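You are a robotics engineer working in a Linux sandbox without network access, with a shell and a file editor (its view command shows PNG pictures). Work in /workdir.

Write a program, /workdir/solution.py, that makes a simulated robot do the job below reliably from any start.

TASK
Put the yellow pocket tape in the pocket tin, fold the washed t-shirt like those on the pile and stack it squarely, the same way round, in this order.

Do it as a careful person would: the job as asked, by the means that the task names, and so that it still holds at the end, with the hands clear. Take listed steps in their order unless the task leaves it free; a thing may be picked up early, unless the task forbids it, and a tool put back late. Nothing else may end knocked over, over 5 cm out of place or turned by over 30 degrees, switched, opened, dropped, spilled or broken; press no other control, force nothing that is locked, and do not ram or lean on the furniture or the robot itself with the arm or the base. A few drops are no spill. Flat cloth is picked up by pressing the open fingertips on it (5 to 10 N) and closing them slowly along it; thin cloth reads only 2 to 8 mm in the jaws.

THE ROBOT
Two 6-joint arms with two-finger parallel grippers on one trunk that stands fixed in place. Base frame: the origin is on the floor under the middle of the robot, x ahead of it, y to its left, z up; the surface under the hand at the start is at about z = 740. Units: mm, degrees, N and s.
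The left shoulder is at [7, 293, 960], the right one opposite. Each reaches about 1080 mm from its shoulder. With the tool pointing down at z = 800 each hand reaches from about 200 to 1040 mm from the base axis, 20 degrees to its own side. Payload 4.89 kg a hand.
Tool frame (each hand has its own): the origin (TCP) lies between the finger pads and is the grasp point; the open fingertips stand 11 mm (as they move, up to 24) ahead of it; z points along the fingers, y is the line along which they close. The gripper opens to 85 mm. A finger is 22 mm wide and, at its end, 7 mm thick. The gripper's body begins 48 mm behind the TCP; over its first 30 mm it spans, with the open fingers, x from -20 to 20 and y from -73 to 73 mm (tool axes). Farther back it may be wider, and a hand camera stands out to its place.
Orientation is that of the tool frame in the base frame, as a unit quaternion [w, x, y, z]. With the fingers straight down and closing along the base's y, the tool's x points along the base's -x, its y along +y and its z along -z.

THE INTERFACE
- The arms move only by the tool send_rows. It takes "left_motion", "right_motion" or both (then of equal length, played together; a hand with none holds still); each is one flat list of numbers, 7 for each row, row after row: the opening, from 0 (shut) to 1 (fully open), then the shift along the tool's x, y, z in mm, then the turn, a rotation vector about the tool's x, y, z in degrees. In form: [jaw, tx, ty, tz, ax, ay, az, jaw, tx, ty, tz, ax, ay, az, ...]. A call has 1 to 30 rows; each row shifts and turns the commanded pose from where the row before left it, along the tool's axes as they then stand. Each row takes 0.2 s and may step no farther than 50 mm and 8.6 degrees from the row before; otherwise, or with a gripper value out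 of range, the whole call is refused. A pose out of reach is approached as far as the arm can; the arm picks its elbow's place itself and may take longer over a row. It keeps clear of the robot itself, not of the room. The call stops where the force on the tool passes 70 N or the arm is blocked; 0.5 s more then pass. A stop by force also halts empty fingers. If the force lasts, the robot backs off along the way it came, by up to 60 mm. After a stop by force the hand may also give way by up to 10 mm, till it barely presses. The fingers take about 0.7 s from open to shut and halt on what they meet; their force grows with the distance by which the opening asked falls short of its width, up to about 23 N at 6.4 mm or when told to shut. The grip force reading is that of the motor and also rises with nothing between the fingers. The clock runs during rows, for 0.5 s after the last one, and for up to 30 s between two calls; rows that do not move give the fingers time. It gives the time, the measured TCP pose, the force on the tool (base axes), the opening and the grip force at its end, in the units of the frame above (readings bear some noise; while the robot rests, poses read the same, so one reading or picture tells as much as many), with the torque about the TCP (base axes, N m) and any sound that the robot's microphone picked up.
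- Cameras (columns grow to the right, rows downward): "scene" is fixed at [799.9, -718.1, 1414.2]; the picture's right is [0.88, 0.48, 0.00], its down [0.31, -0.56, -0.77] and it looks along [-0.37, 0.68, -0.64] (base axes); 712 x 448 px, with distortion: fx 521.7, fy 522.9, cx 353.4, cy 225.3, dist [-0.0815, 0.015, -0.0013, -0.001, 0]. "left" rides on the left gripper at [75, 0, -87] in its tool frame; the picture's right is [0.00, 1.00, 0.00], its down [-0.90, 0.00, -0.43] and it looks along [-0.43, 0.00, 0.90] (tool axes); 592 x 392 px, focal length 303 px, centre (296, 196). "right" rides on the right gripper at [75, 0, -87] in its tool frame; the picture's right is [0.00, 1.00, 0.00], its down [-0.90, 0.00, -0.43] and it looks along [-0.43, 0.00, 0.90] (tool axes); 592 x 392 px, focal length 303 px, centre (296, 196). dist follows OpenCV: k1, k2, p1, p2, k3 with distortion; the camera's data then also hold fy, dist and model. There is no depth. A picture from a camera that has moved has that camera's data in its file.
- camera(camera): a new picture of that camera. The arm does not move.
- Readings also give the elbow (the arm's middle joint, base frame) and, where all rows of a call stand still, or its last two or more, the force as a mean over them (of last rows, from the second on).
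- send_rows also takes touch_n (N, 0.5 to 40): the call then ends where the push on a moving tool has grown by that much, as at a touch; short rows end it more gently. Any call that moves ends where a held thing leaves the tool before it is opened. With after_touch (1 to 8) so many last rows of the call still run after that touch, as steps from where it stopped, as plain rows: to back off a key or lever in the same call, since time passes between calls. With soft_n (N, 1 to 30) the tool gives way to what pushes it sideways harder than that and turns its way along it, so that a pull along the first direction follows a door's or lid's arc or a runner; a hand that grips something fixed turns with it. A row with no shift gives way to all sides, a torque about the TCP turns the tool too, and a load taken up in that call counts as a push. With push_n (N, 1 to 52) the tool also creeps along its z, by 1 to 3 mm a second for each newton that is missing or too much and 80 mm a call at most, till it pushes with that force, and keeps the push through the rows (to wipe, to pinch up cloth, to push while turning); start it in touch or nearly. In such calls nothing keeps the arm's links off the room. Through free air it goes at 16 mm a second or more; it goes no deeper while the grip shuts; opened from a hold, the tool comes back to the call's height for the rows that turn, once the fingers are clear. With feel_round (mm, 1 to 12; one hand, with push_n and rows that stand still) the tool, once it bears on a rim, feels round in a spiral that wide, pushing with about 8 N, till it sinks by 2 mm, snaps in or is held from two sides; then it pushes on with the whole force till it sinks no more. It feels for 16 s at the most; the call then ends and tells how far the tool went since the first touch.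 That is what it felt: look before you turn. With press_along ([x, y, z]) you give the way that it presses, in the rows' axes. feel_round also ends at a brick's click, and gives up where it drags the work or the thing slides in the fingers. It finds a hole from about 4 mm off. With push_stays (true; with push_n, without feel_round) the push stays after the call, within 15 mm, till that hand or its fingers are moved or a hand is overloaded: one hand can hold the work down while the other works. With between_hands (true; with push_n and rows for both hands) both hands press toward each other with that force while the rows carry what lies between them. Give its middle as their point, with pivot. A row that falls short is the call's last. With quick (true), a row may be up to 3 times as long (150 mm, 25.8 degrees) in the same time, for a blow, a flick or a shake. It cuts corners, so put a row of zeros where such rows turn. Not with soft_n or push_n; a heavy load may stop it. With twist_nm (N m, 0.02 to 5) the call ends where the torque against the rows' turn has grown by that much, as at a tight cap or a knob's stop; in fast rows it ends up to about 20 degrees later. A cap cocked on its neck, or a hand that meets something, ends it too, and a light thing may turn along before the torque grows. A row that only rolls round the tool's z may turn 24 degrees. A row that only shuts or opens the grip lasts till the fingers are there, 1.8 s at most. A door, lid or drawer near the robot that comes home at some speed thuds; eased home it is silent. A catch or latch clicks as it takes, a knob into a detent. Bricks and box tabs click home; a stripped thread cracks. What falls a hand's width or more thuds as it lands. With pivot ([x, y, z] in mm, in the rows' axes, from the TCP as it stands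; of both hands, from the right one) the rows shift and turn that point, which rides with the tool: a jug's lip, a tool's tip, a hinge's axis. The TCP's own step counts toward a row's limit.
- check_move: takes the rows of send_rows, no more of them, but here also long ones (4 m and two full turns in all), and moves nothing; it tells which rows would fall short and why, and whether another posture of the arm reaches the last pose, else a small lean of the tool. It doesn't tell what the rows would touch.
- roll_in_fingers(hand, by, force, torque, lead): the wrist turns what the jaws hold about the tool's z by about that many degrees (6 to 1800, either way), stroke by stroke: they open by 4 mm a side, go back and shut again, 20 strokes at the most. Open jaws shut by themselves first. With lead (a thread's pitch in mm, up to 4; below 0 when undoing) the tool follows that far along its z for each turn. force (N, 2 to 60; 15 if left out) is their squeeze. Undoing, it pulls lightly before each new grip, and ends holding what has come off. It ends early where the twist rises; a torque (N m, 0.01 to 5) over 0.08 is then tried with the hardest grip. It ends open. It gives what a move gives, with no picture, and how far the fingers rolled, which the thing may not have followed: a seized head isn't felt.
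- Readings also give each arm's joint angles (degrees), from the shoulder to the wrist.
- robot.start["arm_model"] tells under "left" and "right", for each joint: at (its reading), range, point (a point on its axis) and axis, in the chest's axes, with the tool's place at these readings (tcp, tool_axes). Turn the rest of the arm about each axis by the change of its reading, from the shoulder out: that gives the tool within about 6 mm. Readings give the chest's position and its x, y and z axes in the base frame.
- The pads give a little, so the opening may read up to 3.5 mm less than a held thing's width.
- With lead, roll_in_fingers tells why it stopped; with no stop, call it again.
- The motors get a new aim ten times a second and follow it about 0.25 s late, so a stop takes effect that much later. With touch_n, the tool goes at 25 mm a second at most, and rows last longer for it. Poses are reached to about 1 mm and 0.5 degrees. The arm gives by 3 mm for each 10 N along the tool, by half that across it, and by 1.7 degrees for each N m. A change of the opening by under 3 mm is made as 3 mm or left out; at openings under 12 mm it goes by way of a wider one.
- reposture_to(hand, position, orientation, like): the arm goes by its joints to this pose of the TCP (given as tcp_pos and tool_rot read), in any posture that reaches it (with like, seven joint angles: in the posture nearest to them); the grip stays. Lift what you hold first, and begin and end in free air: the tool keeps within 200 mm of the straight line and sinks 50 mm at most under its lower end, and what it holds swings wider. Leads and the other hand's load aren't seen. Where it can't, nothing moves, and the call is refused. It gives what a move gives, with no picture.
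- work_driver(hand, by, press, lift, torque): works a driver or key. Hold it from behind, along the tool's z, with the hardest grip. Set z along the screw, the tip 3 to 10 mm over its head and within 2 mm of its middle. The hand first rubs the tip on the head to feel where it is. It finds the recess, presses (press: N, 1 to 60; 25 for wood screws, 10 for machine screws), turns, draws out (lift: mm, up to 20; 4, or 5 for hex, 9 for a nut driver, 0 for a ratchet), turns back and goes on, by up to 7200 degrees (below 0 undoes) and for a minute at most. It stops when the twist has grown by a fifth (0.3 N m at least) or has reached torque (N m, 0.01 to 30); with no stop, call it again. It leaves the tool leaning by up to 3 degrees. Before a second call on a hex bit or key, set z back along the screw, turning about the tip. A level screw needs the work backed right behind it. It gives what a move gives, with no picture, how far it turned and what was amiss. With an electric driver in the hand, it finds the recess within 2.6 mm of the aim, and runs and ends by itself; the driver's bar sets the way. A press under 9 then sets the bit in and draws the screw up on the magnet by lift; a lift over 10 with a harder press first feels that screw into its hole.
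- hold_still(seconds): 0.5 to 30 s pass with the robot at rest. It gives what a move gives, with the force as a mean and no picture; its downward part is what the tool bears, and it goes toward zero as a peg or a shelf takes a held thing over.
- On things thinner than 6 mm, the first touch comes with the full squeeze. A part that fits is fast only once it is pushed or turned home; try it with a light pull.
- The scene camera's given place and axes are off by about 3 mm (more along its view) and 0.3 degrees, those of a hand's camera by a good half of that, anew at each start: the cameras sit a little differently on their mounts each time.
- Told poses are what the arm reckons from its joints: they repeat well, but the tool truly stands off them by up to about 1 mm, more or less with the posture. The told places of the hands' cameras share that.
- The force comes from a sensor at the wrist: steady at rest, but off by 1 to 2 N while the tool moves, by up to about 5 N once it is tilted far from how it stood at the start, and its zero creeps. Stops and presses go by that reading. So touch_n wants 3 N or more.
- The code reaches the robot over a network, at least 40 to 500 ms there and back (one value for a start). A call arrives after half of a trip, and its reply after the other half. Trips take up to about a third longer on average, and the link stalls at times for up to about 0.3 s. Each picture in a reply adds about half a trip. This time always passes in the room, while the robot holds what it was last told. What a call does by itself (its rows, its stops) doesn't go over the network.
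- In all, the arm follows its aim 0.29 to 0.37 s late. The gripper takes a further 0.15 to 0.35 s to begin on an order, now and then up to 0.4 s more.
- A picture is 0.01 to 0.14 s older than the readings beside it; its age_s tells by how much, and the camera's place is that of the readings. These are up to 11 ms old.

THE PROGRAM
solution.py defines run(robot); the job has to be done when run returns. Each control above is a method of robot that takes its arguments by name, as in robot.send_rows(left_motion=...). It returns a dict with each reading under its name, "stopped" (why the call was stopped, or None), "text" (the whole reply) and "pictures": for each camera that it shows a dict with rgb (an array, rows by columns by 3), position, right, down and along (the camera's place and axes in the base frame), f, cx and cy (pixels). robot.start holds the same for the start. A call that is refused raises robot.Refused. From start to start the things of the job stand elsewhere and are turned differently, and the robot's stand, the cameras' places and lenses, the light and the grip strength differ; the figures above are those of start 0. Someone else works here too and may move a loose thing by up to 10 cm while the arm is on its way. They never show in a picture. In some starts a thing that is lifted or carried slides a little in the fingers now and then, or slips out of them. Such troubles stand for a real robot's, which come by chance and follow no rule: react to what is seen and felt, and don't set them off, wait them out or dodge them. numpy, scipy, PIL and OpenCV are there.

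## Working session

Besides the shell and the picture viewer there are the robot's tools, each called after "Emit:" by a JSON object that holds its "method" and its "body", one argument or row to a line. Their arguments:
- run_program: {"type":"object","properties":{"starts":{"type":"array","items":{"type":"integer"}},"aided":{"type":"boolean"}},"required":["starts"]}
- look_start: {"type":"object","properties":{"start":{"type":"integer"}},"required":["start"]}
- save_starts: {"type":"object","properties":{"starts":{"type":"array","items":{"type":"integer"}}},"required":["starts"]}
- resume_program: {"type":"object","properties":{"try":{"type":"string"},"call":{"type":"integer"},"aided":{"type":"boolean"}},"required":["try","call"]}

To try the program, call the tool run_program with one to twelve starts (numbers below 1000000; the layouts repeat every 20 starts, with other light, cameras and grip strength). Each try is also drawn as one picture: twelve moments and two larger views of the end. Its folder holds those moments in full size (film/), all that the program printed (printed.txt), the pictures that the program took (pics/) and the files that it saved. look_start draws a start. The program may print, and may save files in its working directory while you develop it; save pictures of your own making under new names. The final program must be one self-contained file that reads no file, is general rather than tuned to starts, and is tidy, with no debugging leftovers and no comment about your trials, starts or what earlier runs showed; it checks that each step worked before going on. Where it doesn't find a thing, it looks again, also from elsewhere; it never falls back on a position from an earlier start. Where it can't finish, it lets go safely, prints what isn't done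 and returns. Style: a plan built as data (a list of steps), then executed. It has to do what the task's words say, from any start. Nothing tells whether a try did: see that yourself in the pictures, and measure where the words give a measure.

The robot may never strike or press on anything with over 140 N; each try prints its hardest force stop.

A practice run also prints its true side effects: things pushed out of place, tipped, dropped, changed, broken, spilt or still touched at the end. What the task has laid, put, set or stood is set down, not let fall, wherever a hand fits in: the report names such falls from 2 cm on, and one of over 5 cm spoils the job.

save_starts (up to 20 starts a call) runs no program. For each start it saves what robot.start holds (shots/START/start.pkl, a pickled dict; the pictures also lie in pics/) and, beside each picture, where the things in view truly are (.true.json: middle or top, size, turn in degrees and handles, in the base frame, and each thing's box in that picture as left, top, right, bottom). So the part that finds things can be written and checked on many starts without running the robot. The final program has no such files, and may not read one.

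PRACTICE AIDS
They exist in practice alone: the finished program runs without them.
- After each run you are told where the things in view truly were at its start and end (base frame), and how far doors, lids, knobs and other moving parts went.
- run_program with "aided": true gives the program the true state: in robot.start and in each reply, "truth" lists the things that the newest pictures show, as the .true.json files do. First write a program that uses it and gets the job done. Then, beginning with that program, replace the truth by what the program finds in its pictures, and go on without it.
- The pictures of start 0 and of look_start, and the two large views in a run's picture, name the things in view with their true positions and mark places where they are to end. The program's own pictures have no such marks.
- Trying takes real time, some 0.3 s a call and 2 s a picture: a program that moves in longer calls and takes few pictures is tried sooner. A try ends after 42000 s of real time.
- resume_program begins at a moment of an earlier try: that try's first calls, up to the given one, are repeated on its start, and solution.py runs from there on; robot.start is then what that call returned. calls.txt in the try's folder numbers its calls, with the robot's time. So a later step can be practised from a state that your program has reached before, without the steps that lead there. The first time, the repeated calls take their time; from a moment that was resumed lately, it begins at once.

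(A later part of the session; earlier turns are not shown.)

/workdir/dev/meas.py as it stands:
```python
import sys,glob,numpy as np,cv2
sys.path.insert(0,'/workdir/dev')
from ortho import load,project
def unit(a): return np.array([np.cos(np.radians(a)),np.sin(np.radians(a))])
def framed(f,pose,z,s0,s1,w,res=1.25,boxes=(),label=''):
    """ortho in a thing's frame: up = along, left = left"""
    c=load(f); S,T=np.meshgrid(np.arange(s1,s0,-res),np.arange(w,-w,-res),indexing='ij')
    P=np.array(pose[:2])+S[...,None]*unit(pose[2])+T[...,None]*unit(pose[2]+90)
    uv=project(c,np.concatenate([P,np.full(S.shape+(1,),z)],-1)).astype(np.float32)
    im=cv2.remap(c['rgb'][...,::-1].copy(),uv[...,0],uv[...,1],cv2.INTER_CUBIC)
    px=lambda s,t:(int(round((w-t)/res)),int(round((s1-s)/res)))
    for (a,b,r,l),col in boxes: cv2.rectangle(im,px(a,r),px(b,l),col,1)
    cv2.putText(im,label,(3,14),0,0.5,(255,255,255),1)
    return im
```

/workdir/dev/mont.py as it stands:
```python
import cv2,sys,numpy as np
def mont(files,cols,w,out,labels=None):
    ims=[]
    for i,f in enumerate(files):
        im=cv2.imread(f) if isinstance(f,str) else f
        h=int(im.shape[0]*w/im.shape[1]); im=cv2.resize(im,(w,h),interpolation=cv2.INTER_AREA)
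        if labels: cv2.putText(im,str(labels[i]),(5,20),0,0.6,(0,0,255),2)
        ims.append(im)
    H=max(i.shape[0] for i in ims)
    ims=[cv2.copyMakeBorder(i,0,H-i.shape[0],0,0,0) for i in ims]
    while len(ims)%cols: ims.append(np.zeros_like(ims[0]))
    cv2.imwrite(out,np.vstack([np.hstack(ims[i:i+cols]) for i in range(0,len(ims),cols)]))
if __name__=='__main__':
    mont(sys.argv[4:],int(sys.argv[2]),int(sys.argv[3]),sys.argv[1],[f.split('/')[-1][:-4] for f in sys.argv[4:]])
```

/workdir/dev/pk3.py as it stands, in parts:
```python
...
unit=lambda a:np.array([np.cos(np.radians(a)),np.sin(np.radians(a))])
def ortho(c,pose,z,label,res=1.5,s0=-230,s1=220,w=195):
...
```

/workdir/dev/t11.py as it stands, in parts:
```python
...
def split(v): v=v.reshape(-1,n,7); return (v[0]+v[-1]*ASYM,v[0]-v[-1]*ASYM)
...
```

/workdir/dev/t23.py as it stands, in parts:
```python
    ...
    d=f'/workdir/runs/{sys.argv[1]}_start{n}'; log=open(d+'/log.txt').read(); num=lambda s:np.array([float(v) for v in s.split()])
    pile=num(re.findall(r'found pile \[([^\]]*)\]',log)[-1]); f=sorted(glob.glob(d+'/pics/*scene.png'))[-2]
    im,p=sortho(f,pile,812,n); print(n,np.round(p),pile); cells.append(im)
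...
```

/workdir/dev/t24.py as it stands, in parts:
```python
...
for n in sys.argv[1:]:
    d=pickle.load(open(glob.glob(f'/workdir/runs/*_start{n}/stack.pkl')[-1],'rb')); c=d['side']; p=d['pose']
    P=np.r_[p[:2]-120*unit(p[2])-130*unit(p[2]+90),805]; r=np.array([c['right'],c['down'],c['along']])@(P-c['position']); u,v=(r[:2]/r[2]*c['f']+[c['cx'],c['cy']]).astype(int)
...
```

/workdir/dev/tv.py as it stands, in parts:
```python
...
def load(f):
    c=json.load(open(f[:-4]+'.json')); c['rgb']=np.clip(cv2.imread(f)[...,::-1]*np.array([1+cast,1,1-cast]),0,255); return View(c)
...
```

Emit:
{"method": "run_program", "body": {
  "starts": [4005,4006,4015,4025,4030,4036,4045,4057,4042,4065,4068,4060]
}}

```text
start 4005: the program ran to its end; ended at 206 s after 86 calls; force stops 0; side effects: none; picture: runs/026_start4005/film.png
truly, at the start (base frame, mm): yellow pocket tape middle [292.0, 149.0, 753.0], turned 56.0 degrees; pocket tin top [521.0, 225.0, 743.0], turned -98.0 degrees; washed orange crew t-shirt middle [605.0, -190.0, 742.0], its own corners (two of the hem, then the upper outer ends) [[238.0, 59.0, 742.0], [238.0, -439.0, 742.0], [787.0, -552.0, 741.0], [787.0, 172.0, 741.0]], the middle of its top edge [918.0, -190.0, 742.0], 100% lying open; pocket tin middle [521.0, 225.0, 754.0], turned -8.0 degrees
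truly, at the end (base frame, mm): yellow pocket tape middle [522.0, 228.0, 757.0], turned -7.0 degrees; pocket tin top [521.0, 225.0, 743.0], turned -98.0 degrees; washed orange crew t-shirt middle [466.0, -738.0, 811.0], its own corners (two of the hem, then the upper outer ends) [[621.0, -736.0, 800.0], [600.0, -822.0, 800.0], [513.0, -704.0, 800.0], [513.0, -763.0, 804.0]], the middle of its top edge [641.0, -772.0, 800.0], 29% lying open; folded orange crew t-shirt middle [477.0, -738.0, 789.0], turned -104.0 degrees; folded orange crew t-shirt middle [484.0, -744.0, 769.0], turned -103.0 degrees; folded orange crew t-shirt middle [488.0, -745.0, 749.0], turned -105.0 degrees; pocket tin middle [521.0, 225.0, 754.0], turned -8.0 degrees
Done.

start 4006: the program ran to its end; ended at 209 s after 86 calls; force stops 0; side effects: none; picture: runs/026_start4006/film.png
truly, at the start (base frame, mm): yellow pocket tape middle [337.0, 211.0, 753.0], turned 11.0 degrees; pocket tin top [566.0, 151.0, 743.0], turned -115.0 degrees; washed orange crew t-shirt middle [655.0, -240.0, 742.0], its own corners (two of the hem, then the upper outer ends) [[288.0, 9.0, 742.0], [288.0, -489.0, 742.0], [837.0, -602.0, 741.0], [837.0, 122.0, 741.0]], the middle of its top edge [968.0, -240.0, 742.0], 100% lying open; pocket tin middle [566.0, 151.0, 754.0], turned -25.0 degrees
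truly, at the end (base frame, mm): yellow pocket tape middle [566.0, 153.0, 757.0], turned 65.0 degrees; pocket tin top [566.0, 151.0, 743.0], turned -115.0 degrees; washed orange crew t-shirt middle [582.0, -819.0, 811.0], its own corners (two of the hem, then the upper outer ends) [[733.0, -778.0, 800.0], [734.0, -874.0, 800.0], [615.0, -777.0, 800.0], [632.0, -852.0, 809.0]], the middle of its top edge [759.0, -813.0, 800.0], 28% lying open; folded orange crew t-shirt middle [591.0, -813.0, 789.0], turned -93.0 degrees; folded orange crew t-shirt middle [601.0, -819.0, 769.0], turned -92.0 degrees; folded orange crew t-shirt middle [606.0, -822.0, 749.0], turned -93.0 degrees; pocket tin middle [566.0, 151.0, 754.0], turned -25.0 degrees
Done.

start 4015: the program ran to its end; ended at 215 s after 89 calls; force stops 0; side effects: none; picture: runs/026_start4015/film.png
truly, at the start (base frame, mm): yellow pocket tape middle [394.0, 154.0, 753.0], turned -70.0 degrees; pocket tin top [596.0, 351.0, 743.0], turned -94.0 degrees; washed orange crew t-shirt middle [655.0, -140.0, 742.0], its own corners (two of the hem, then the upper outer ends) [[288.0, 109.0, 742.0], [288.0, -389.0, 742.0], [837.0, -502.0, 741.0], [837.0, 222.0, 741.0]], the middle of its top edge [968.0, -140.0, 742.0], 100% lying open; pocket tin middle [596.0, 351.0, 754.0], turned -4.0 degrees
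truly, at the end (base frame, mm): yellow pocket tape middle [598.0, 350.0, 757.0], turned -4.0 degrees; pocket tin top [596.0, 351.0, 743.0], turned -94.0 degrees; washed orange crew t-shirt middle [488.0, -642.0, 811.0], its own corners (two of the hem, then the upper outer ends) [[634.0, -576.0, 800.0], [644.0, -676.0, 800.0], [521.0, -600.0, 800.0], [549.0, -667.0, 812.0]], the middle of its top edge [661.0, -601.0, 800.0], 29% lying open; folded orange crew t-shirt middle [493.0, -639.0, 789.0], turned -81.0 degrees; folded orange crew t-shirt middle [502.0, -637.0, 769.0], turned -80.0 degrees; folded orange crew t-shirt middle [507.0, -635.0, 749.0], turned -82.0 degrees; pocket tin middle [596.0, 351.0, 754.0], turned -4.0 degrees
Done.

start 4025: the program ran to its end; ended at 209 s after 86 calls; force stops 0; side effects: none; picture: runs/026_start4025/film.png
truly, at the start (base frame, mm): yellow pocket tape middle [292.0, 149.0, 753.0], turned 56.0 degrees; pocket tin top [521.0, 225.0, 743.0], turned -98.0 degrees; washed orange crew t-shirt middle [605.0, -190.0, 742.0], its own corners (two of the hem, then the upper outer ends) [[238.0, 59.0, 742.0], [238.0, -439.0, 742.0], [788.0, -552.0, 741.0], [787.0, 172.0, 741.0]], the middle of its top edge [919.0, -190.0, 742.0], 100% lying open; pocket tin middle [521.0, 225.0, 754.0], turned -8.0 degrees
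truly, at the end (base frame, mm): yellow pocket tape middle [520.0, 228.0, 757.0], turned -7.0 degrees; pocket tin top [521.0, 225.0, 743.0], turned -98.0 degrees; washed orange crew t-shirt middle [475.0, -737.0, 812.0], its own corners (two of the hem, then the upper outer ends) [[634.0, -723.0, 800.0], [613.0, -810.0, 800.0], [528.0, -692.0, 800.0], [529.0, -769.0, 803.0]], the middle of its top edge [647.0, -772.0, 800.0], 27% lying open; folded orange crew t-shirt middle [481.0, -738.0, 789.0], turned -104.0 degrees; folded orange crew t-shirt middle [488.0, -745.0, 769.0], turned -103.0 degrees; folded orange crew t-shirt middle [493.0, -745.0, 749.0], turned -105.0 degrees; pocket tin middle [521.0, 225.0, 754.0], turned -8.0 degrees
Done.

start 4030: the program ran to its end; ended at 218 s after 86 calls; force stops 0; side effects: none; picture: runs/026_start4030/film.png
truly, at the start (base frame, mm): yellow pocket tape middle [383.0, 127.0, 753.0], turned -124.0 degrees; pocket tin top [539.0, 259.0, 743.0], turned -118.0 degrees; washed orange crew t-shirt middle [655.0, -240.0, 742.0], its own corners (two of the hem, then the upper outer ends) [[288.0, 9.0, 742.0], [288.0, -489.0, 742.0], [838.0, -602.0, 741.0], [837.0, 122.0, 741.0]], the middle of its top edge [969.0, -240.0, 742.0], 100% lying open; pocket tin middle [539.0, 259.0, 754.0], turned -28.0 degrees
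truly, at the end (base frame, mm): yellow pocket tape middle [538.0, 257.0, 757.0], turned 153.0 degrees; pocket tin top [539.0, 259.0, 743.0], turned -118.0 degrees; washed orange crew t-shirt middle [530.0, -800.0, 812.0], its own corners (two of the hem, then the upper outer ends) [[675.0, -791.0, 800.0], [673.0, -859.0, 800.0], [586.0, -750.0, 800.0], [576.0, -809.0, 803.0]], the middle of its top edge [706.0, -817.0, 808.0], 27% lying open; folded orange crew t-shirt middle [541.0, -798.0, 789.0], turned -100.0 degrees; folded orange crew t-shirt middle [550.0, -809.0, 769.0], turned -99.0 degrees; pocket tin middle [539.0, 259.0, 754.0], turned -28.0 degrees; folded orange crew t-shirt middle [554.0, -810.0, 749.0], turned -100.0 degrees
Done.

start 4036: the program ran to its end; ended at 234 s after 86 calls; force stops 0; side effects: none; picture: runs/026_start4036/film.png
truly, at the start (base frame, mm): yellow pocket tape middle [402.0, 119.0, 753.0], turned -151.0 degrees; pocket tin top [558.0, 258.0, 743.0], turned -96.0 degrees; washed orange crew t-shirt middle [705.0, -190.0, 742.0], its own corners (two of the hem, then the upper outer ends) [[338.0, 59.0, 742.0], [338.0, -439.0, 742.0], [888.0, -552.0, 741.0], [887.0, 172.0, 741.0]], the middle of its top edge [1019.0, -190.0, 742.0], 100% lying open; pocket tin middle [558.0, 258.0, 754.0], turned -6.0 degrees
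truly, at the end (base frame, mm): yellow pocket tape middle [558.0, 259.0, 757.0], turned -96.0 degrees; pocket tin top [558.0, 258.0, 743.0], turned -96.0 degrees; washed orange crew t-shirt middle [516.0, -687.0, 811.0], its own corners (two of the hem, then the upper outer ends) [[658.0, -659.0, 803.0], [653.0, -724.0, 800.0], [570.0, -647.0, 800.0], [576.0, -711.0, 807.0]], the middle of its top edge [698.0, -686.0, 800.0], 29% lying open; folded orange crew t-shirt middle [534.0, -688.0, 789.0], turned -95.0 degrees; folded orange crew t-shirt middle [544.0, -696.0, 769.0], turned -93.0 degrees; folded orange crew t-shirt middle [548.0, -699.0, 749.0], turned -95.0 degrees; pocket tin middle [558.0, 258.0, 754.0], turned -6.0 degrees
Done.

start 4045: the program ran to its end; ended at 226 s after 86 calls; force stops 0; side effects: none; picture: runs/026_start4045/film.png
truly, at the start (base frame, mm): yellow pocket tape middle [292.0, 149.0, 753.0], turned 56.0 degrees; pocket tin top [521.0, 225.0, 743.0], turned -98.0 degrees; washed orange crew t-shirt middle [605.0, -190.0, 742.0], its own corners (two of the hem, then the upper outer ends) [[238.0, 59.0, 742.0], [238.0, -439.0, 742.0], [788.0, -552.0, 741.0], [787.0, 172.0, 741.0]], the middle of its top edge [919.0, -190.0, 742.0], 100% lying open; pocket tin middle [521.0, 225.0, 754.0], turned -8.0 degrees
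truly, at the end (base frame, mm): yellow pocket tape middle [521.0, 225.0, 757.0], turned -8.0 degrees; pocket tin top [521.0, 225.0, 743.0], turned -98.0 degrees; washed orange crew t-shirt middle [469.0, -738.0, 811.0], its own corners (two of the hem, then the upper outer ends) [[623.0, -726.0, 800.0], [612.0, -786.0, 800.0], [531.0, -673.0, 800.0], [510.0, -763.0, 807.0]], the middle of its top edge [645.0, -781.0, 800.0], 28% lying open; folded orange crew t-shirt middle [479.0, -737.0, 789.0], turned -103.0 degrees; folded orange crew t-shirt middle [486.0, -745.0, 769.0], turned -102.0 degrees; folded orange crew t-shirt middle [491.0, -746.0, 749.0], turned -104.0 degrees; pocket tin middle [521.0, 225.0, 754.0], turned -8.0 degrees
Done.

start 4057: the program ran to its end; ended at 209 s after 86 calls; force stops 0; side effects: none; picture: runs/026_start4057/film.png
truly, at the start (base frame, mm): yellow pocket tape middle [382.0, 9.0, 753.0], turned 95.0 degrees; pocket tin top [550.0, 147.0, 743.0], turned -81.0 degrees; washed orange crew t-shirt middle [705.0, -340.0, 742.0], its own corners (two of the hem, then the upper outer ends) [[338.0, -91.0, 742.0], [338.0, -589.0, 742.0], [888.0, -702.0, 741.0], [887.0, 22.0, 741.0]], the middle of its top edge [1019.0, -340.0, 742.0], 100% lying open; pocket tin middle [550.0, 147.0, 754.0], turned 9.0 degrees
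truly, at the end (base frame, mm): yellow pocket tape middle [548.0, 143.0, 757.0], turned 9.0 degrees; pocket tin top [550.0, 147.0, 743.0], turned -81.0 degrees; washed orange crew t-shirt middle [634.0, -915.0, 813.0], its own corners (two of the hem, then the upper outer ends) [[781.0, -907.0, 800.0], [783.0, -968.0, 800.0], [689.0, -849.0, 800.0], [681.0, -929.0, 819.0]], the middle of its top edge [803.0, -965.0, 800.0], 27% lying open; pocket tin middle [550.0, 147.0, 754.0], turned 9.0 degrees; folded orange crew t-shirt middle [646.0, -914.0, 789.0], turned -103.0 degrees; folded orange crew t-shirt middle [653.0, -923.0, 769.0], turned -102.0 degrees; folded orange crew t-shirt middle [658.0, -923.0, 749.0], turned -104.0 degrees
Done.

start 4042: the program ran to its end; ended at 234 s after 86 calls; force stops 0; side effects: none; picture: runs/026_start4042/film.png
truly, at the start (base frame, mm): yellow pocket tape middle [413.0, 112.0, 753.0], turned -76.0 degrees; pocket tin top [571.0, 213.0, 743.0], turned -98.0 degrees; washed orange crew t-shirt middle [655.0, -240.0, 742.0], its own corners (two of the hem, then the upper outer ends) [[288.0, 9.0, 742.0], [288.0, -489.0, 742.0], [838.0, -602.0, 741.0], [837.0, 122.0, 741.0]], the middle of its top edge [969.0, -240.0, 742.0], 100% lying open; pocket tin middle [571.0, 213.0, 754.0], turned -8.0 degrees
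truly, at the end (base frame, mm): yellow pocket tape middle [571.0, 212.0, 757.0], turned -8.0 degrees; pocket tin top [571.0, 213.0, 743.0], turned -98.0 degrees; washed orange crew t-shirt middle [549.0, -800.0, 812.0], its own corners (two of the hem, then the upper outer ends) [[700.0, -731.0, 800.0], [699.0, -817.0, 800.0], [587.0, -732.0, 800.0], [592.0, -819.0, 809.0]], the middle of its top edge [722.0, -809.0, 803.0], 28% lying open; folded orange crew t-shirt middle [558.0, -794.0, 789.0], turned -90.0 degrees; folded orange crew t-shirt middle [567.0, -796.0, 769.0], turned -88.0 degrees; folded orange crew t-shirt middle [574.0, -798.0, 749.0], turned -89.0 degrees; pocket tin middle [571.0, 213.0, 754.0], turned -8.0 degrees
Done.

start 4065: the program ran to its end; ended at 202 s after 86 calls; force stops 0; side effects: none; picture: runs/026_start4065/film.png
truly, at the start (base frame, mm): yellow pocket tape middle [292.0, 149.0, 753.0], turned 56.0 degrees; pocket tin top [521.0, 225.0, 743.0], turned -98.0 degrees; washed orange crew t-shirt middle [605.0, -190.0, 742.0], its own corners (two of the hem, then the upper outer ends) [[238.0, 59.0, 742.0], [238.0, -439.0, 742.0], [787.0, -552.0, 741.0], [787.0, 172.0, 741.0]], the middle of its top edge [918.0, -190.0, 742.0], 100% lying open; pocket tin middle [521.0, 225.0, 754.0], turned -8.0 degrees
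truly, at the end (base frame, mm): yellow pocket tape middle [522.0, 228.0, 757.0], turned -8.0 degrees; pocket tin top [521.0, 225.0, 743.0], turned -98.0 degrees; washed orange crew t-shirt middle [461.0, -730.0, 812.0], its own corners (two of the hem, then the upper outer ends) [[625.0, -737.0, 800.0], [581.0, -784.0, 800.0], [508.0, -692.0, 800.0], [507.0, -756.0, 813.0]], the middle of its top edge [638.0, -774.0, 801.0], 28% lying open; folded orange crew t-shirt middle [484.0, -738.0, 789.0], turned -103.0 degrees; folded orange crew t-shirt middle [492.0, -746.0, 769.0], turned -102.0 degrees; folded orange crew t-shirt middle [495.0, -746.0, 749.0], turned -104.0 degrees; pocket tin middle [521.0, 225.0, 754.0], turned -8.0 degrees
Done.

start 4068: the program ran to its end; ended at 282 s after 107 calls; force stops 0; side effects: none; picture: runs/026_start4068/film.png
truly, at the start (base frame, mm): yellow pocket tape middle [401.0, 55.0, 753.0], turned 9.0 degrees; pocket tin top [571.0, 31.0, 743.0], turned -101.0 degrees; washed orange crew t-shirt middle [705.0, -290.0, 742.0], its own corners (two of the hem, then the upper outer ends) [[338.0, -41.0, 742.0], [338.0, -539.0, 742.0], [888.0, -652.0, 741.0], [887.0, 72.0, 741.0]], the middle of its top edge [1019.0, -290.0, 742.0], 100% lying open; pocket tin middle [571.0, 31.0, 754.0], turned -11.0 degrees
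truly, at the end (base frame, mm): yellow pocket tape middle [572.0, 29.0, 757.0], turned 79.0 degrees; pocket tin top [571.0, 31.0, 743.0], turned -101.0 degrees; washed orange crew t-shirt middle [567.0, -803.0, 812.0], its own corners (two of the hem, then the upper outer ends) [[719.0, -767.0, 800.0], [691.0, -816.0, 800.0], [616.0, -759.0, 800.0], [623.0, -860.0, 812.0]], the middle of its top edge [750.0, -786.0, 800.0], 29% lying open; folded orange crew t-shirt middle [593.0, -796.0, 789.0], turned -89.0 degrees; folded orange crew t-shirt middle [602.0, -796.0, 769.0], turned -88.0 degrees; folded orange crew t-shirt middle [607.0, -800.0, 749.0], turned -89.0 degrees; pocket tin middle [571.0, 31.0, 754.0], turned -11.0 degrees
Could not fold the sides under, onto the pile: the half-folded shirt is not to be seen.
Done.

start 4060: the program ran to its end; ended at 244 s after 92 calls; force stops 0; side effects: none; picture: runs/026_start4060/film.png
truly, at the start (base frame, mm): yellow pocket tape middle [393.0, -2.0, 753.0], turned -92.0 degrees; pocket tin top [586.0, 75.0, 743.0], turned -58.0 degrees; washed orange crew t-shirt middle [605.0, -340.0, 742.0], its own corners (two of the hem, then the upper outer ends) [[238.0, -91.0, 742.0], [238.0, -589.0, 742.0], [788.0, -702.0, 741.0], [787.0, 22.0, 741.0]], the middle of its top edge [919.0, -340.0, 742.0], 100% lying open; pocket tin middle [586.0, 75.0, 754.0], turned 32.0 degrees
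truly, at the end (base frame, mm): yellow pocket tape middle [586.0, 76.0, 757.0], turned -148.0 degrees; pocket tin top [586.0, 75.0, 743.0], turned -58.0 degrees; washed orange crew t-shirt middle [486.0, -880.0, 811.0], its own corners (two of the hem, then the upper outer ends) [[639.0, -854.0, 800.0], [622.0, -926.0, 800.0], [530.0, -832.0, 800.0], [526.0, -912.0, 816.0]], the middle of its top edge [668.0, -887.0, 800.0], 28% lying open; folded orange crew t-shirt middle [512.0, -880.0, 789.0], turned -94.0 degrees; folded orange crew t-shirt middle [522.0, -888.0, 769.0], turned -93.0 degrees; folded orange crew t-shirt middle [528.0, -890.0, 749.0], turned -95.0 degrees; pocket tin middle [586.0, 75.0, 754.0], turned 32.0 degrees
Done.
```

```bash
cd /workdir/dev; cat > pk4.py <<'E'
"""compact packet montage: top view and the side view of the right crease corner; sorted by label"""
import sys,glob,pickle,numpy as np,cv2
from mont import mont
from pk3 import ortho,unit
cells=[]
F=sum((glob.glob(f'/workdir/runs/{r}*/stack.pkl') for r in sys.argv[1:]),[])
for lab,n,d in sorted((d['label'],int(f.split('start')[-1].split('/')[0]),d) for f in F for d in [pickle.load(open(f,'rb'))]):
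    a=ortho(d['top'],d['pose'],812,f"{n} L{n%20} {lab}",res=1.5,s0=-205,s1=200,w=180); b=np.zeros((90,240,3),np.uint8)
    if 'side' in d:
        c=d['side']; p=d['pose']; P=np.r_[p[:2]-60*unit(p[2])-130*unit(p[2]+90),800]; r=np.array([c['right'],c['down'],c['along']])@(P-c['position']); u,v=r[:2]/r[2]*c['f']+[c['cx'],c['cy']]
        b=cv2.getRectSubPix(np.array(c['rgb'])[...,::-1].copy(),(240,90),(float(u),float(v)))[::-1]
    cells.append(np.vstack([a,b]))
mont(cells,6,240,'/workdir/dev/a.png')
E
python pk4.py 025 026
```

```text
(no output)
```

View /workdir/dev/a.png

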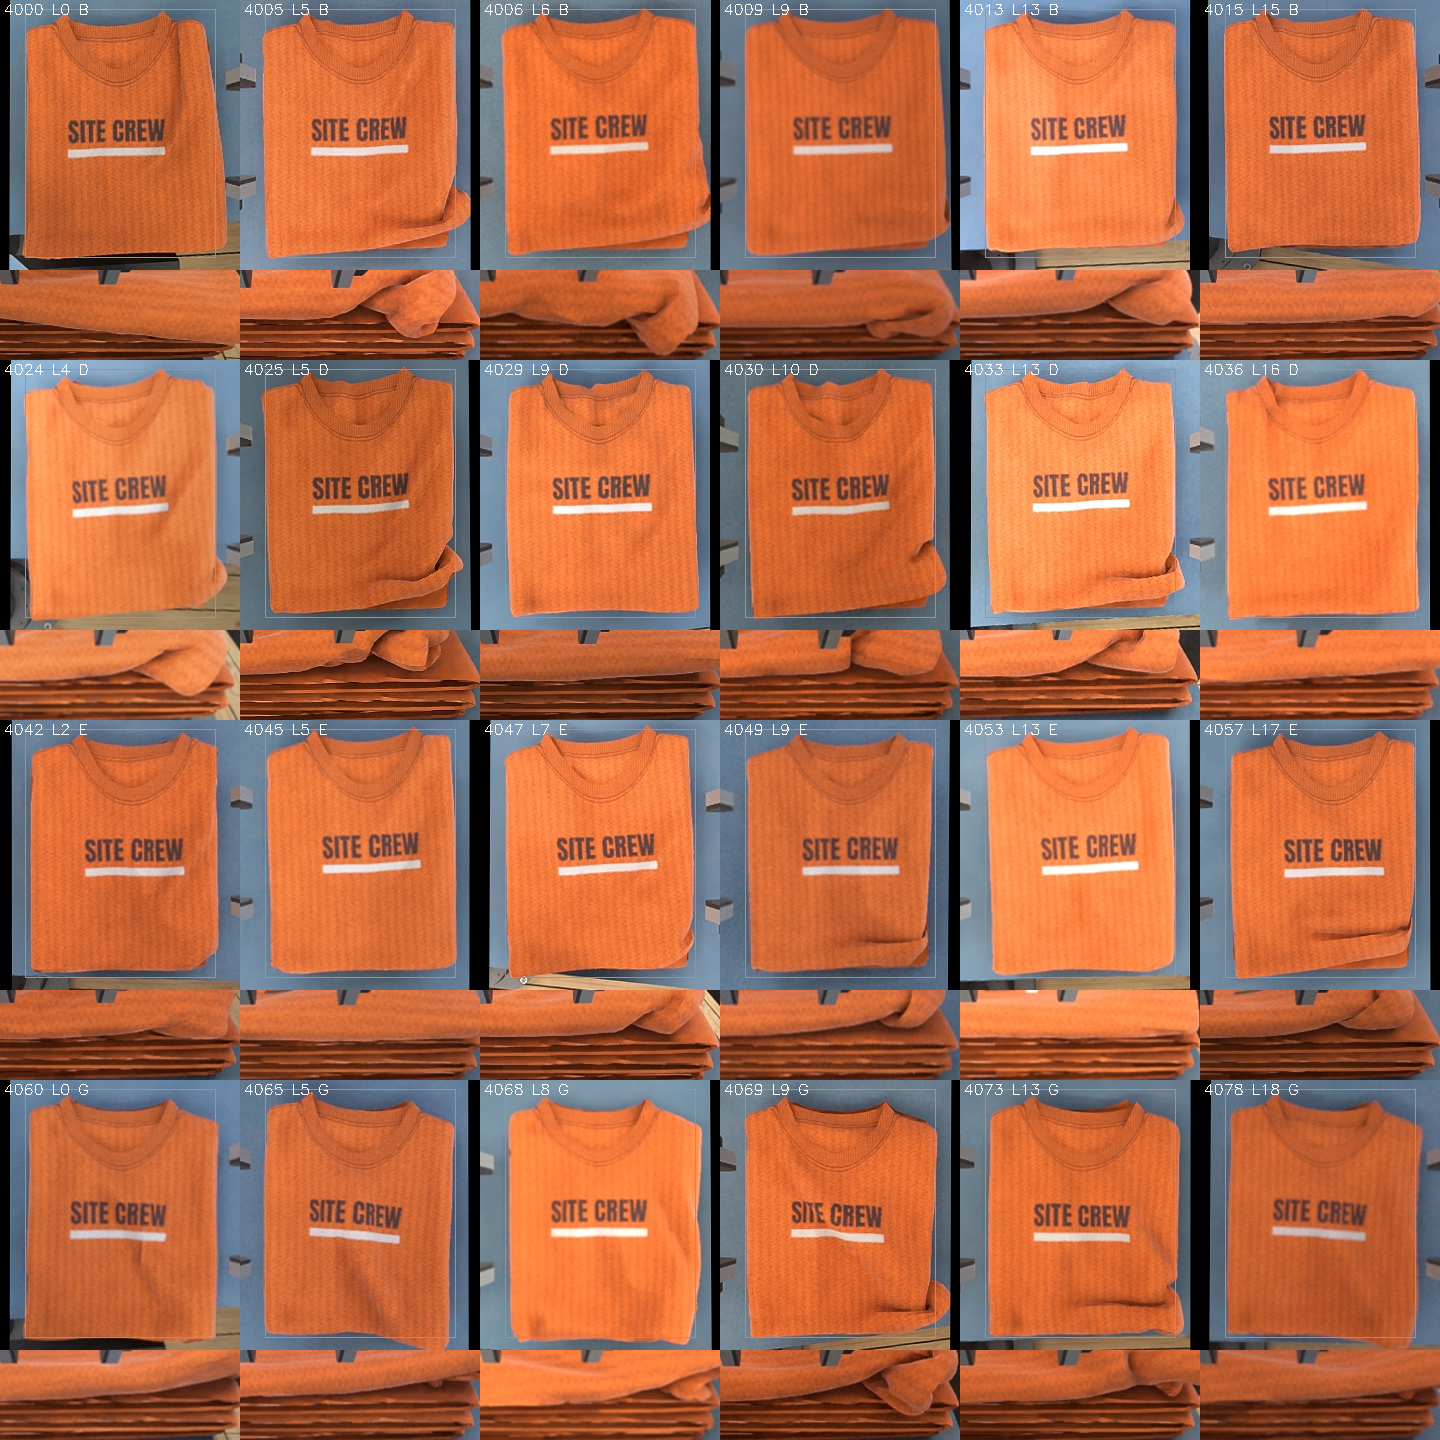

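```bash
cd /workdir/dev; grep -n -A12 "^LABEL = '[A-Z]" ../runs/019_start1002/solution.py | cut -c1-220 | head -30; grep -A5 "^SIDE_FOLDS = Fold" ../runs/019_start1002/solution.py; python pk4.py 019; grep -E "found half|Could" ../runs/026_start4068/log.txt
```

```text
SIDE_FOLDS = Fold(605, [(332, 133, 2, 0, 0), (340, -50, 513, -45, 0)],
                  [(332, 78, 513, -2.2, 0), (332, -189, 240, -2.2, 0), (332, -129, 233, -2.2, 0),
                   (332, 94, 16, 0, 0), (332, 119, 10, 0, 0)],
                  [(1, 40, 0), (2, 35, 1.5), (4, 25, 0), (6, 25, 0)])
CROSS_FOLD = Fold(200, [(320, 0, 5, -90, 0), (320, 0, 400, -90, 0)],
                  [(185, 0, 395, -90, 20), (-155, 0, 40, -90, 20), (-178, 0, 25, -90, 20)],
   found half-folded shirt None shift None 
   found half-folded shirt None shift None 
   found half-folded shirt None shift None 
   found half-folded shirt [753.3 781.5 -95.4] shift [  0.1 -12.9   0.6] 
   found half-folded shirt None shift None 
   found half-folded shirt None shift None 
   found half-folded shirt None shift None 
   found half-folded shirt None shift None 
Could not fold the sides under, onto the pile: the half-folded shirt is not to be seen.
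   found half-folded shirt None shift None 
   found half-folded shirt None shift None 
   found half-folded shirt [752.6 781.6 -95.3] shift [ 0.  -0.7  0.1] Traceback (most recent call last):
  File "/workdir/dev/pk4.py", line 13, in <module>
    mont(cells,6,240,'/workdir/dev/a.png')
    ~~~~^^^^^^^^^^^^^^^^^^^^^^^^^^^^^^^^^^
  File "/workdir/dev/mont.py", line 9, in mont
    H=max(i.shape[0] for i in ims)
ValueError: max() iterable argument is empty
```

View /workdir/dev/a.png

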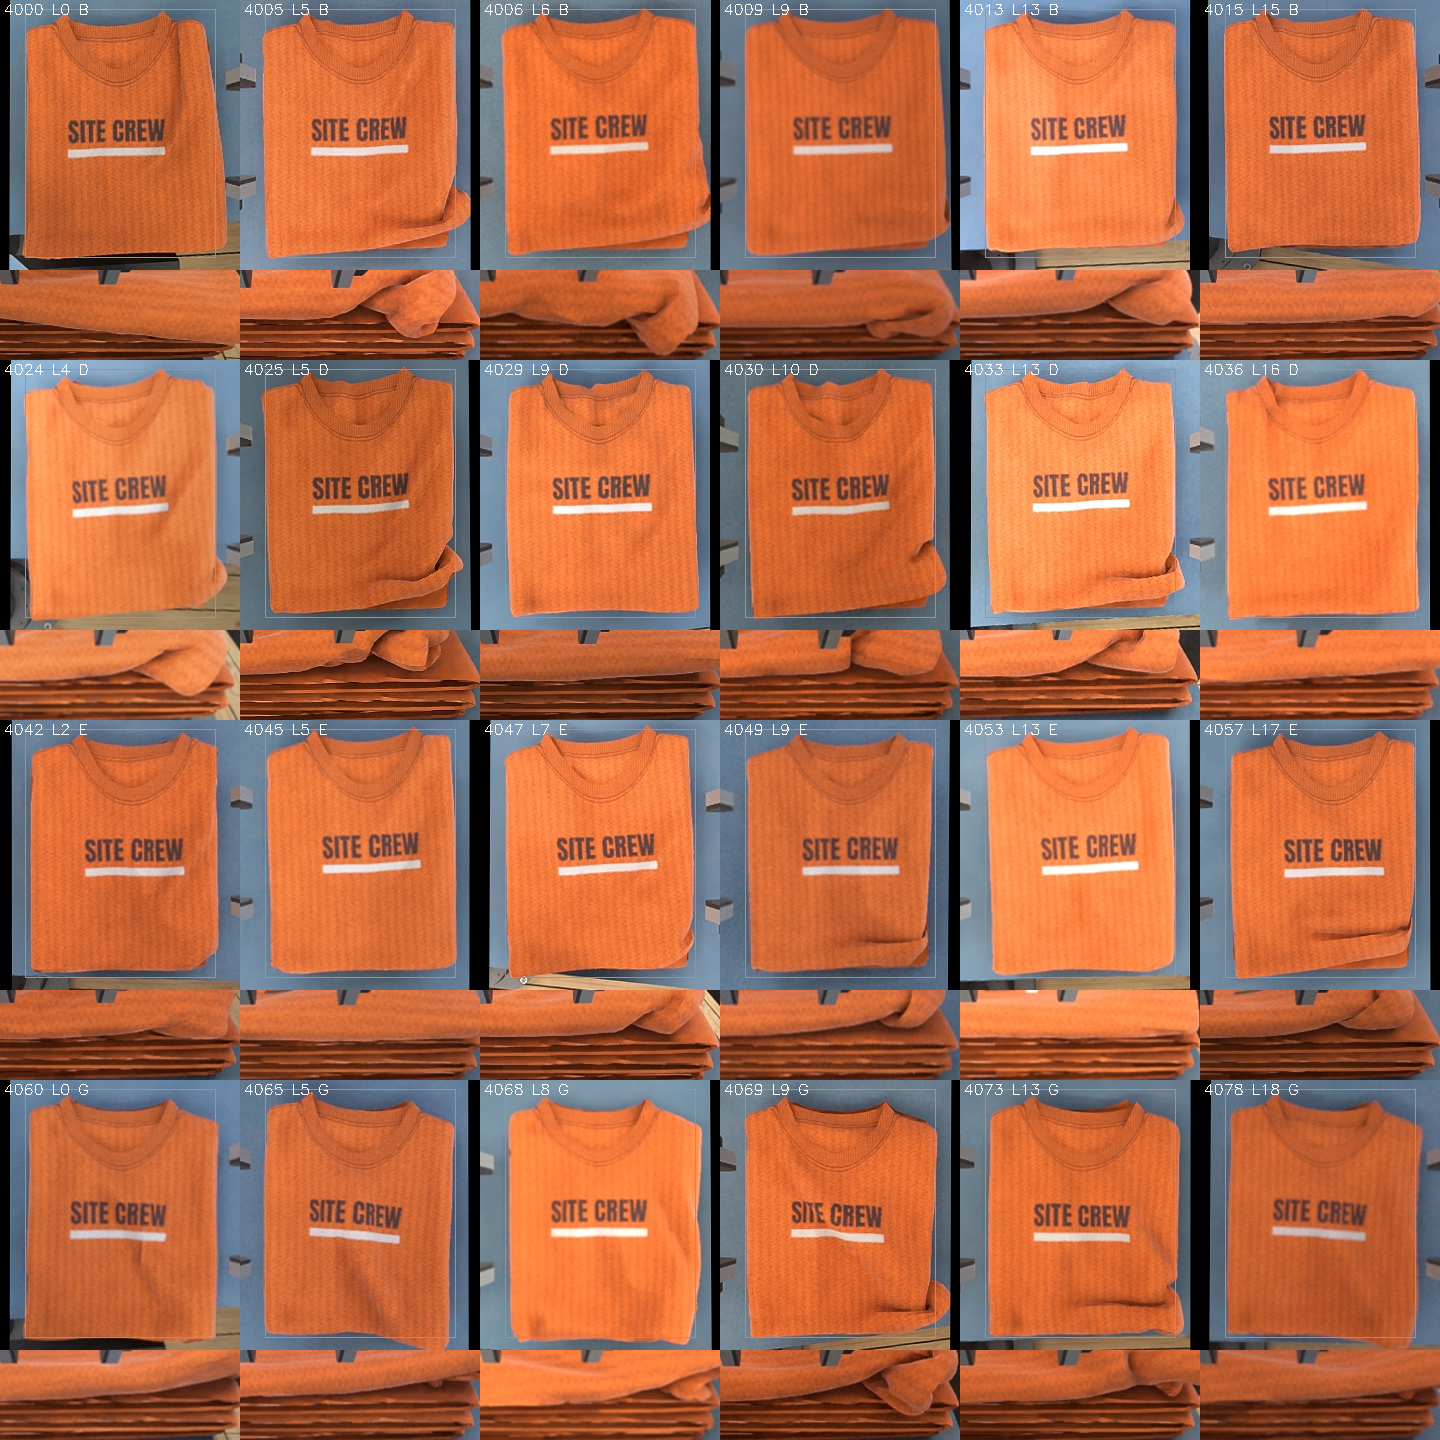

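```bash
cd /workdir/dev; ls -d ../runs/0{17,18,19}_* | wc -l; ls -la --time-style=full-iso ../runs/019_start1002/solution.py ../runs/018*/solution.py | head -3; tail -42 ../runs/019_start1002/solution.py | cut -c1-230; ls ../runs/019_start1002
```

```text
19
-rw-r--r-- 1 agent agent 45229 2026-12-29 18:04:39.073319905 +0000 ../runs/018_start1/solution.py
-rw-r--r-- 1 agent agent 45229 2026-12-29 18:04:41.274463843 +0000 ../runs/018_start14/solution.py
-rw-r--r-- 1 agent agent 45229 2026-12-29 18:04:35.120478356 +0000 ../runs/018_start16/solution.py
FIRST_FOLD, SECOND_FOLD, MIDWAY, MIDWAY_AREA, MIDWAY_HEADINGS = option_c(**KW)
OFF = np.zeros((7, 2, 3))
if V == 1: OFF[3:5, LEFT, 2] = 30
if V == 2: OFF[3:5, LEFT, 2] = -30
if V == 3: OFF[2:5, LEFT, 1] = 35
if V == 4: OFF[2:5, LEFT, 1] = -35
if V == 5: OFF[3:5, :, 0] = -32
if V == 6: OFF[3:5, :, 0] = 45
if V == 9: SECOND_FOLD = SECOND_FOLD._replace(moves=[(1, 40, 0), (2, 35, 1.5), (6, 48, 0)])
if V == 11: OFF[3, :, 1:] = 45, 35; OFF[4, :, 1:] = 40, 5; OFF[5, :, 1:] = -60, 10
print('VARIANT', V, KW)
def wide(job):
    global PINCH_OPENING, PINCH_FORCE
    PINCH_OPENING, PINCH_FORCE = .7, 8
def check(job):
    middle = placed(job.strip, [(515, 0)])[0]
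    views = job.hands.look({RIGHT: middle}, 560, job.strip[2]) + job.hands.look({RIGHT: middle}, 560, job.strip[2] + 90)
    pose = refine(views, MIDWAY, job.strip); print('   HALF planned', job.strip, 'seen', pose); cloth()
    if pose is not None: job.strip = pose
def onto(job):
    paths = plan_fold(job.strip, job.pile, SECOND_FOLD, job.floor, job.edges.far)
    off = OFF.copy(); off[..., :2] = placed((0, 0, job.pile[2]), OFF.reshape(-1, 3)).reshape(7, 2, 2)
    for p in paths: p[..., :3] += finer(off, 4)
    job.fold(paths, SECOND_FOLD); job.look_of_pile = STACK
def fix(job):
    h = job.hands; c = job.pile
    def at(a, l, z, yaw=0): return np.r_[placed(c, [(a, l)])[0], z, c[2] + yaw, 0, 0]
    kind = V % 4; print('FIX', kind)
    if kind == 0:      # press
        h.jaws[RIGHT] = 0.15; h.travel({RIGHT: at(-158, -120, 880, -90)}); h.move(RIGHT, at(-158, -120, 808, -90), step=8); h.move(RIGHT, at(-158, -120, 880, -90), step=15)
    if kind == 1:      # tuck from the side
        h.jaws[RIGHT] = 0.3; h.travel({RIGHT: at(-150, -215, 880, -90)}); h.move(RIGHT, at(-150, -215, 802, -90), step=20); h.move(RIGHT, at(-150, -148, 802, -90), step=10); h.move(RIGHT, at(-150, -200, 802, -90), at(-150, -200, 8
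    if kind == 2:      # stroke toward the near end
        h.jaws[RIGHT] = 0.3; h.travel({RIGHT: at(-90, -110, 880)}); h.move(RIGHT, at(-90, -110, 816), step=10); h.move(RIGHT, at(-200, -110, 816), step=10); h.move(RIGHT, at(-200, -110, 880), step=20)
    if kind == 3:      # pinch the corner and lift it a little
        h.jaws[RIGHT] = 0.5; h.travel({RIGHT: at(-150, -115, 880, 0)}); h.move(RIGHT, at(-150, -115, 812, 0), step=10)
        h.grip([RIGHT], [.5] * 3 + [.375, .25, .125, 0, 0], push_n=5)
        h.move(RIGHT, at(-165, -120, 860), at(-172, -122, 830), step=10); h.grip([RIGHT], [.4]); h.move(RIGHT, at(-172, -122, 890), step=20)
PLAN[3] = ('check', check)
PLAN[5] = ('onto', onto)
PLAN.insert(4, ('wide', wide))
PLAN[7:] = [('park', Job.finish), ('views', sideviews), ('fix', fix), ('views', sideviews)]
calls.txt
film
film.png
log.txt
pics
printed.txt
solution.py
```

```bash
cd /workdir/dev; grep -A16 "^def option_c" ../runs/019_start1002/solution.py | cut -c1-230; grep -B8 "^FIRST_FOLD, SECOND_FOLD, MIDWAY, MIDWAY_AREA, MIDWAY_HEADINGS = option_c(\*\*KW)" ../runs/019_start1002/solution.py | cut -c1-260; grep -h VARIANT ../runs/019*/log.txt
```

```text
def option_c(sf=330, t=137, r=137, inset=35):
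    dL, dR = 150 - t + 9, 148 - r
    first = Fold(430, [(sf, 0, 2, -90, 0), (sf, 0, 405, -90, 0)], [(695, 0, 380, -90, 10), (sf + 25, 0, 35, -90, 10), (sf + 5, 0, 12, -90, 10)], [(1, 35, 0), (2, 35, 1.5), (4, 25, 0)])
    a, b = sf + inset, 633
    mid = (a + b) / 2; m = mid - 700 + 181
    second = Fold(b - a, [(mid, t, 4, 0, 0), (mid, t - 100, 530 - dL, 0, 0)],
        [(m, n, z, 0, 0) for n, z in ((48 + 2 * dR, 530 - dL), (-204 + dR, 272 - dL - dR), (-144 + dR, 265 - dL - dR), (111 - dL, 24), (136 - dL, 18))], [(1, 40, 0), (2, 35, 1.5), (4, 25, 0), (6, 25, 0)])
    area = mirrored([(sf - 3, 249), (395, 296), (530, 381), (660, 249), (700, 78)])
    thing = Thing('half-folded shirt', 'cloth', mirrored([(sf + 2, 249), (412, 249), (395, 296), (530, 381), (650, 249), (670, 143), (700, 78), (681, 0)]), 6, range(-180, 180, 3), 28)
    return first, second, thing, area, np.arange(-120, 121, 8)
DEV_PICS = 1
V = (START // 20 - 50) % 12
KW = {0: dict(r=125), 7: dict(inset=18), 8: dict(inset=75), 10: dict(r=149)}.get(V, {})
FIRST_FOLD, SECOND_FOLD, MIDWAY, MIDWAY_AREA, MIDWAY_HEADINGS = option_c(**KW)
OFF = np.zeros((7, 2, 3))
if V == 1: OFF[3:5, LEFT, 2] = 30
if V == 2: OFF[3:5, LEFT, 2] = -30
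    second = Fold(b - a, [(mid, t, 4, 0, 0), (mid, t - 100, 530 - dL, 0, 0)],
        [(m, n, z, 0, 0) for n, z in ((48 + 2 * dR, 530 - dL), (-204 + dR, 272 - dL - dR), (-144 + dR, 265 - dL - dR), (111 - dL, 24), (136 - dL, 18))], [(1, 40, 0), (2, 35, 1.5), (4, 25, 0), (6, 25, 0)])
    area = mirrored([(sf - 3, 249), (395, 296), (530, 381), (660, 249), (700, 78)])
    thing = Thing('half-folded shirt', 'cloth', mirrored([(sf + 2, 249), (412, 249), (395, 296), (530, 381), (650, 249), (670, 143), (700, 78), (681, 0)]), 6, range(-180, 180, 3), 28)
    return first, second, thing, area, np.arange(-120, 121, 8)
DEV_PICS = 1
V = (START // 20 - 50) % 12
KW = {0: dict(r=125), 7: dict(inset=18), 8: dict(inset=75), 10: dict(r=149)}.get(V, {})
FIRST_FOLD, SECOND_FOLD, MIDWAY, MIDWAY_AREA, MIDWAY_HEADINGS = option_c(**KW)
VARIANT 0 {'r': 125}
VARIANT 1 {}
VARIANT 2 {}
VARIANT 3 {}
VARIANT 4 {}
VARIANT 5 {}
VARIANT 6 {}
VARIANT 7 {'inset': 18}
VARIANT 8 {'inset': 75}
VARIANT 9 {}
VARIANT 10 {'r': 149}
VARIANT 11 {}
```

```bash
cd /workdir/runs; ls -d 01[3-8]_* | tr '\n' ' '; cd ../dev; cat pk2.py | head -30; for d in ../runs/01[5-8]_*; do echo $d $(grep -c . $d/log.txt) $(grep -hE "VARIANT|OPTION|Could|Done|Not done" $d/log.txt | cut -c1-90 | tr '\n' ' '); done
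```

```text
013_start1 013_start14 013_start16 013_start2 013_start4 013_start6 014_start1 015_start14 016_start1 017_start14 018_start1 018_start14 018_start16 018_start2 018_start4 018_start6 """every set of packet views of runs: ortho top + right side view"""
import sys,glob,re,json,os,numpy as np,cv2
sys.path.insert(0,'/workdir/dev')
from meas import framed
from mont import mont
cells=[]
which=[int(c) for c in sys.argv[1]]
for run in sys.argv[2:]:
    d=f'/workdir/runs/{run}'; log=open(d+'/log.txt').read()
    poses=[eval(m) for m in re.findall(r'STACKPOSE (\[.*\])',log)]
    if not poses: continue
    fs=sorted(glob.glob(d+'/pics/*t.png')); fs=fs[len(fs)-2*len(poses):]
    v=re.search(r'VARIANT (.*)',log); v=v.group(1) if v else ''
    for k in which:
        if k>=len(poses): cells.append(np.zeros((300,500,3),np.uint8)); continue
        a=framed(fs[2*k],poses[k],812,-240,210,195,1.5,[((-186,186,-143,143),(0,255,0))],run[9:]+' '+v)
        b=cv2.imread(fs[2*k+1])[110:370,110:530]; b=cv2.rotate(b,cv2.ROTATE_90_CLOCKWISE); b=cv2.resize(b,(186,300),interpolation=cv2.INTER_AREA)
        cells.append(np.hstack([a,b[:,::1]]))
W=cells[0].shape[1]; cells=[cv2.resize(c,(W,300)) for c in cells]
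mont(cells,4 if len(which)>1 else 3,W,'/workdir/dev/a.png')
../runs/015_start14 5 Not done: fold; park; views
../runs/016_start1 21 Done.
../runs/017_start14 21 Done.
../runs/018_start1 80 Done.
../runs/018_start14 81 Done.
../runs/018_start16 81 Done.
../runs/018_start2 81 Done.
../runs/018_start4 80 Done.
../runs/018_start6 81 Done.
```

```bash
cd /workdir/dev; python pk2.py 0 013_start1 013_start14 013_start16 013_start2 013_start4 013_start6 2>&1 | tail -3; grep -h -A6 "^SIDE_FOLDS" ../runs/013_start1/solution.py | cut -c1-200;  tail -12 ../runs/013_start1/solution.py | cut -c1-200
```

```text
SIDE_FOLDS = Fold(605, [(332, 133, 2, 0, 0), (340, -50, 513, -45, 0)],
                  [(332, 78, 513, -2.2, 0), (332, -189, 240, -2.2, 0), (332, -129, 233, -2.2, 0),
                   (332, 94, 16, 0, 0), (332, 119, 10, 0, 0)],
                  [(1, 40, 0), (2, 35, 1.5), (4, 25, 0), (6, 25, 0)])
CROSS_FOLD = Fold(200, [(320, 0, 5, -90, 0), (320, 0, 400, -90, 0)],
                  [(185, 0, 395, -90, 20), (-155, 0, 40, -90, 20), (-178, 0, 25, -90, 20)],
                  [(1, 35, 0), (2, 35, 1.5), (4, 25, 0)])
--
SIDE_FOLDS, CROSS_FOLD = {
    1: (side_folds(133, 133), cross_fold(200, 20)),
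    2: (side_folds(133, 133, 10, 10), cross_fold(200, 20)),
    6: (side_folds(124, 124), cross_fold(190, 20)),
    16: (side_folds(133, 133), cross_fold(200, 0)),
    14: (side_folds(128, 128, 10, 10), cross_fold(170, 10)),
    4: (side_folds(133, 133), cross_fold(220, 10, 35))}[START]
        lay=[(332, 48 + 2 * dR, 530 - dL, tw, 0), (332, -204 + dR, 272 - dL - dR, tw, 0), (332, -144 + dR, 265 - dL - dR, tw, 0), (332, 111 - dL, 16, tl, 0), (332, 136 - dL, 10, tl, 0)])
def cross_fold(span, roll, end=25):
    return CROSS_FOLD._replace(span=span, lay=[(185, 0, 395, -90, roll), (-155, 0, end + 15, -90, roll), (-178, 0, end, -90, roll)])
SIDE_FOLDS, CROSS_FOLD = {
    1: (side_folds(133, 133), cross_fold(200, 20)),
    2: (side_folds(133, 133, 10, 10), cross_fold(200, 20)),
    6: (side_folds(124, 124), cross_fold(190, 20)),
    16: (side_folds(133, 133), cross_fold(200, 0)),
    14: (side_folds(128, 128, 10, 10), cross_fold(170, 10)),
    4: (side_folds(133, 133), cross_fold(220, 10, 35))}[START]
PLAN.insert(-2, ('views', sideviews))
PLAN.insert(-1, ('views', lambda job: sideviews(job, False)))
```

View /workdir/dev/a.png

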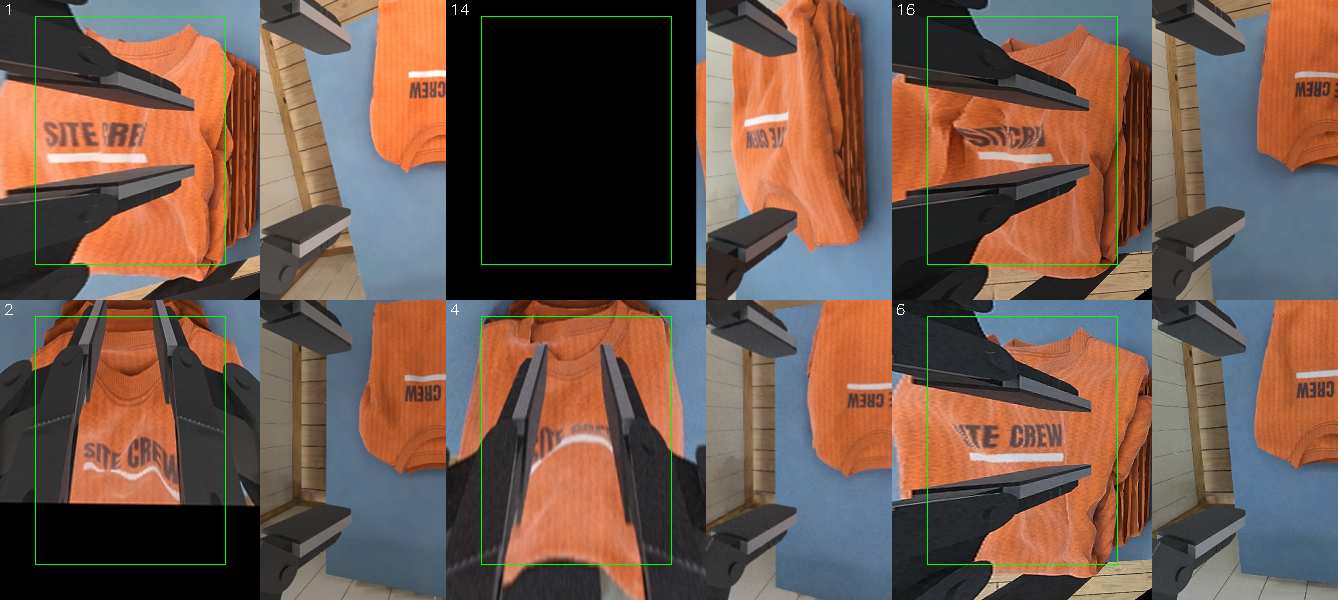

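```bash
cd /workdir/dev; cat > t26.py <<'E'
import sys,re,glob,json,numpy as np,cv2
from mont import mont
unit=lambda a:np.array([np.cos(np.radians(a)),np.sin(np.radians(a))])
cells=[]
for n in sys.argv[1:]:
    d=glob.glob(f'/workdir/runs/*_start{n}')[-1]; log=open(d+'/log.txt').read(); num=lambda s:np.array([float(v) for v in s.split()])
    pose=num(re.findall(r'found pile \[([^\]]*)\]',log)[-1]); f=sorted(glob.glob(d+'/pics/*scene.png'))[-3]
    c=json.load(open(f[:-4]+'.json')); im=cv2.imread(f); A=np.array([c['right'],c['down'],c['along']])
    P=np.r_[pose[:2]-30*unit(pose[2])+80*unit(pose[2]+90),1080]; e=np.array(c['position']); z=(P-e)/np.linalg.norm(P-e); x=np.cross(z,[0,0,1]); x/=np.linalg.norm(x); y=np.cross(z,x)
    U,V=np.meshgrid(np.arange(-260,260,2.),np.arange(-290,290,2.)); r=(P+U[...,None]*x+V[...,None]*y-e)@A.T
    K=np.array([[c['f'],0,c['cx']-.5],[0,c.get('fy',c['f']),c['cy']-.5],[0,0,1]])
    uv=np.float32(cv2.projectPoints(r.reshape(-1,3),np.zeros(3),np.zeros(3),K,np.array(c.get('dist',[0.]*5)))[0].reshape(U.shape+(2,)))
    im=cv2.remap(im,uv[...,0],uv[...,1],cv2.INTER_CUBIC); cv2.putText(im,n[:4]+' %.0f'%np.degrees(np.arctan2(-z[:2]@unit(pose[2]+90),-z[:2]@unit(pose[2]))),(3,14),0,.5,(0,255,0)); cells.append(im)
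mont(cells,6,260,'a.png')
E
python t26.py 3009 4005 4006 4025 4033 4049 4057 4069 4073 4030 3002 4024 4029 4036 4045 4053 3011 3012
```

```text
(no output)
```

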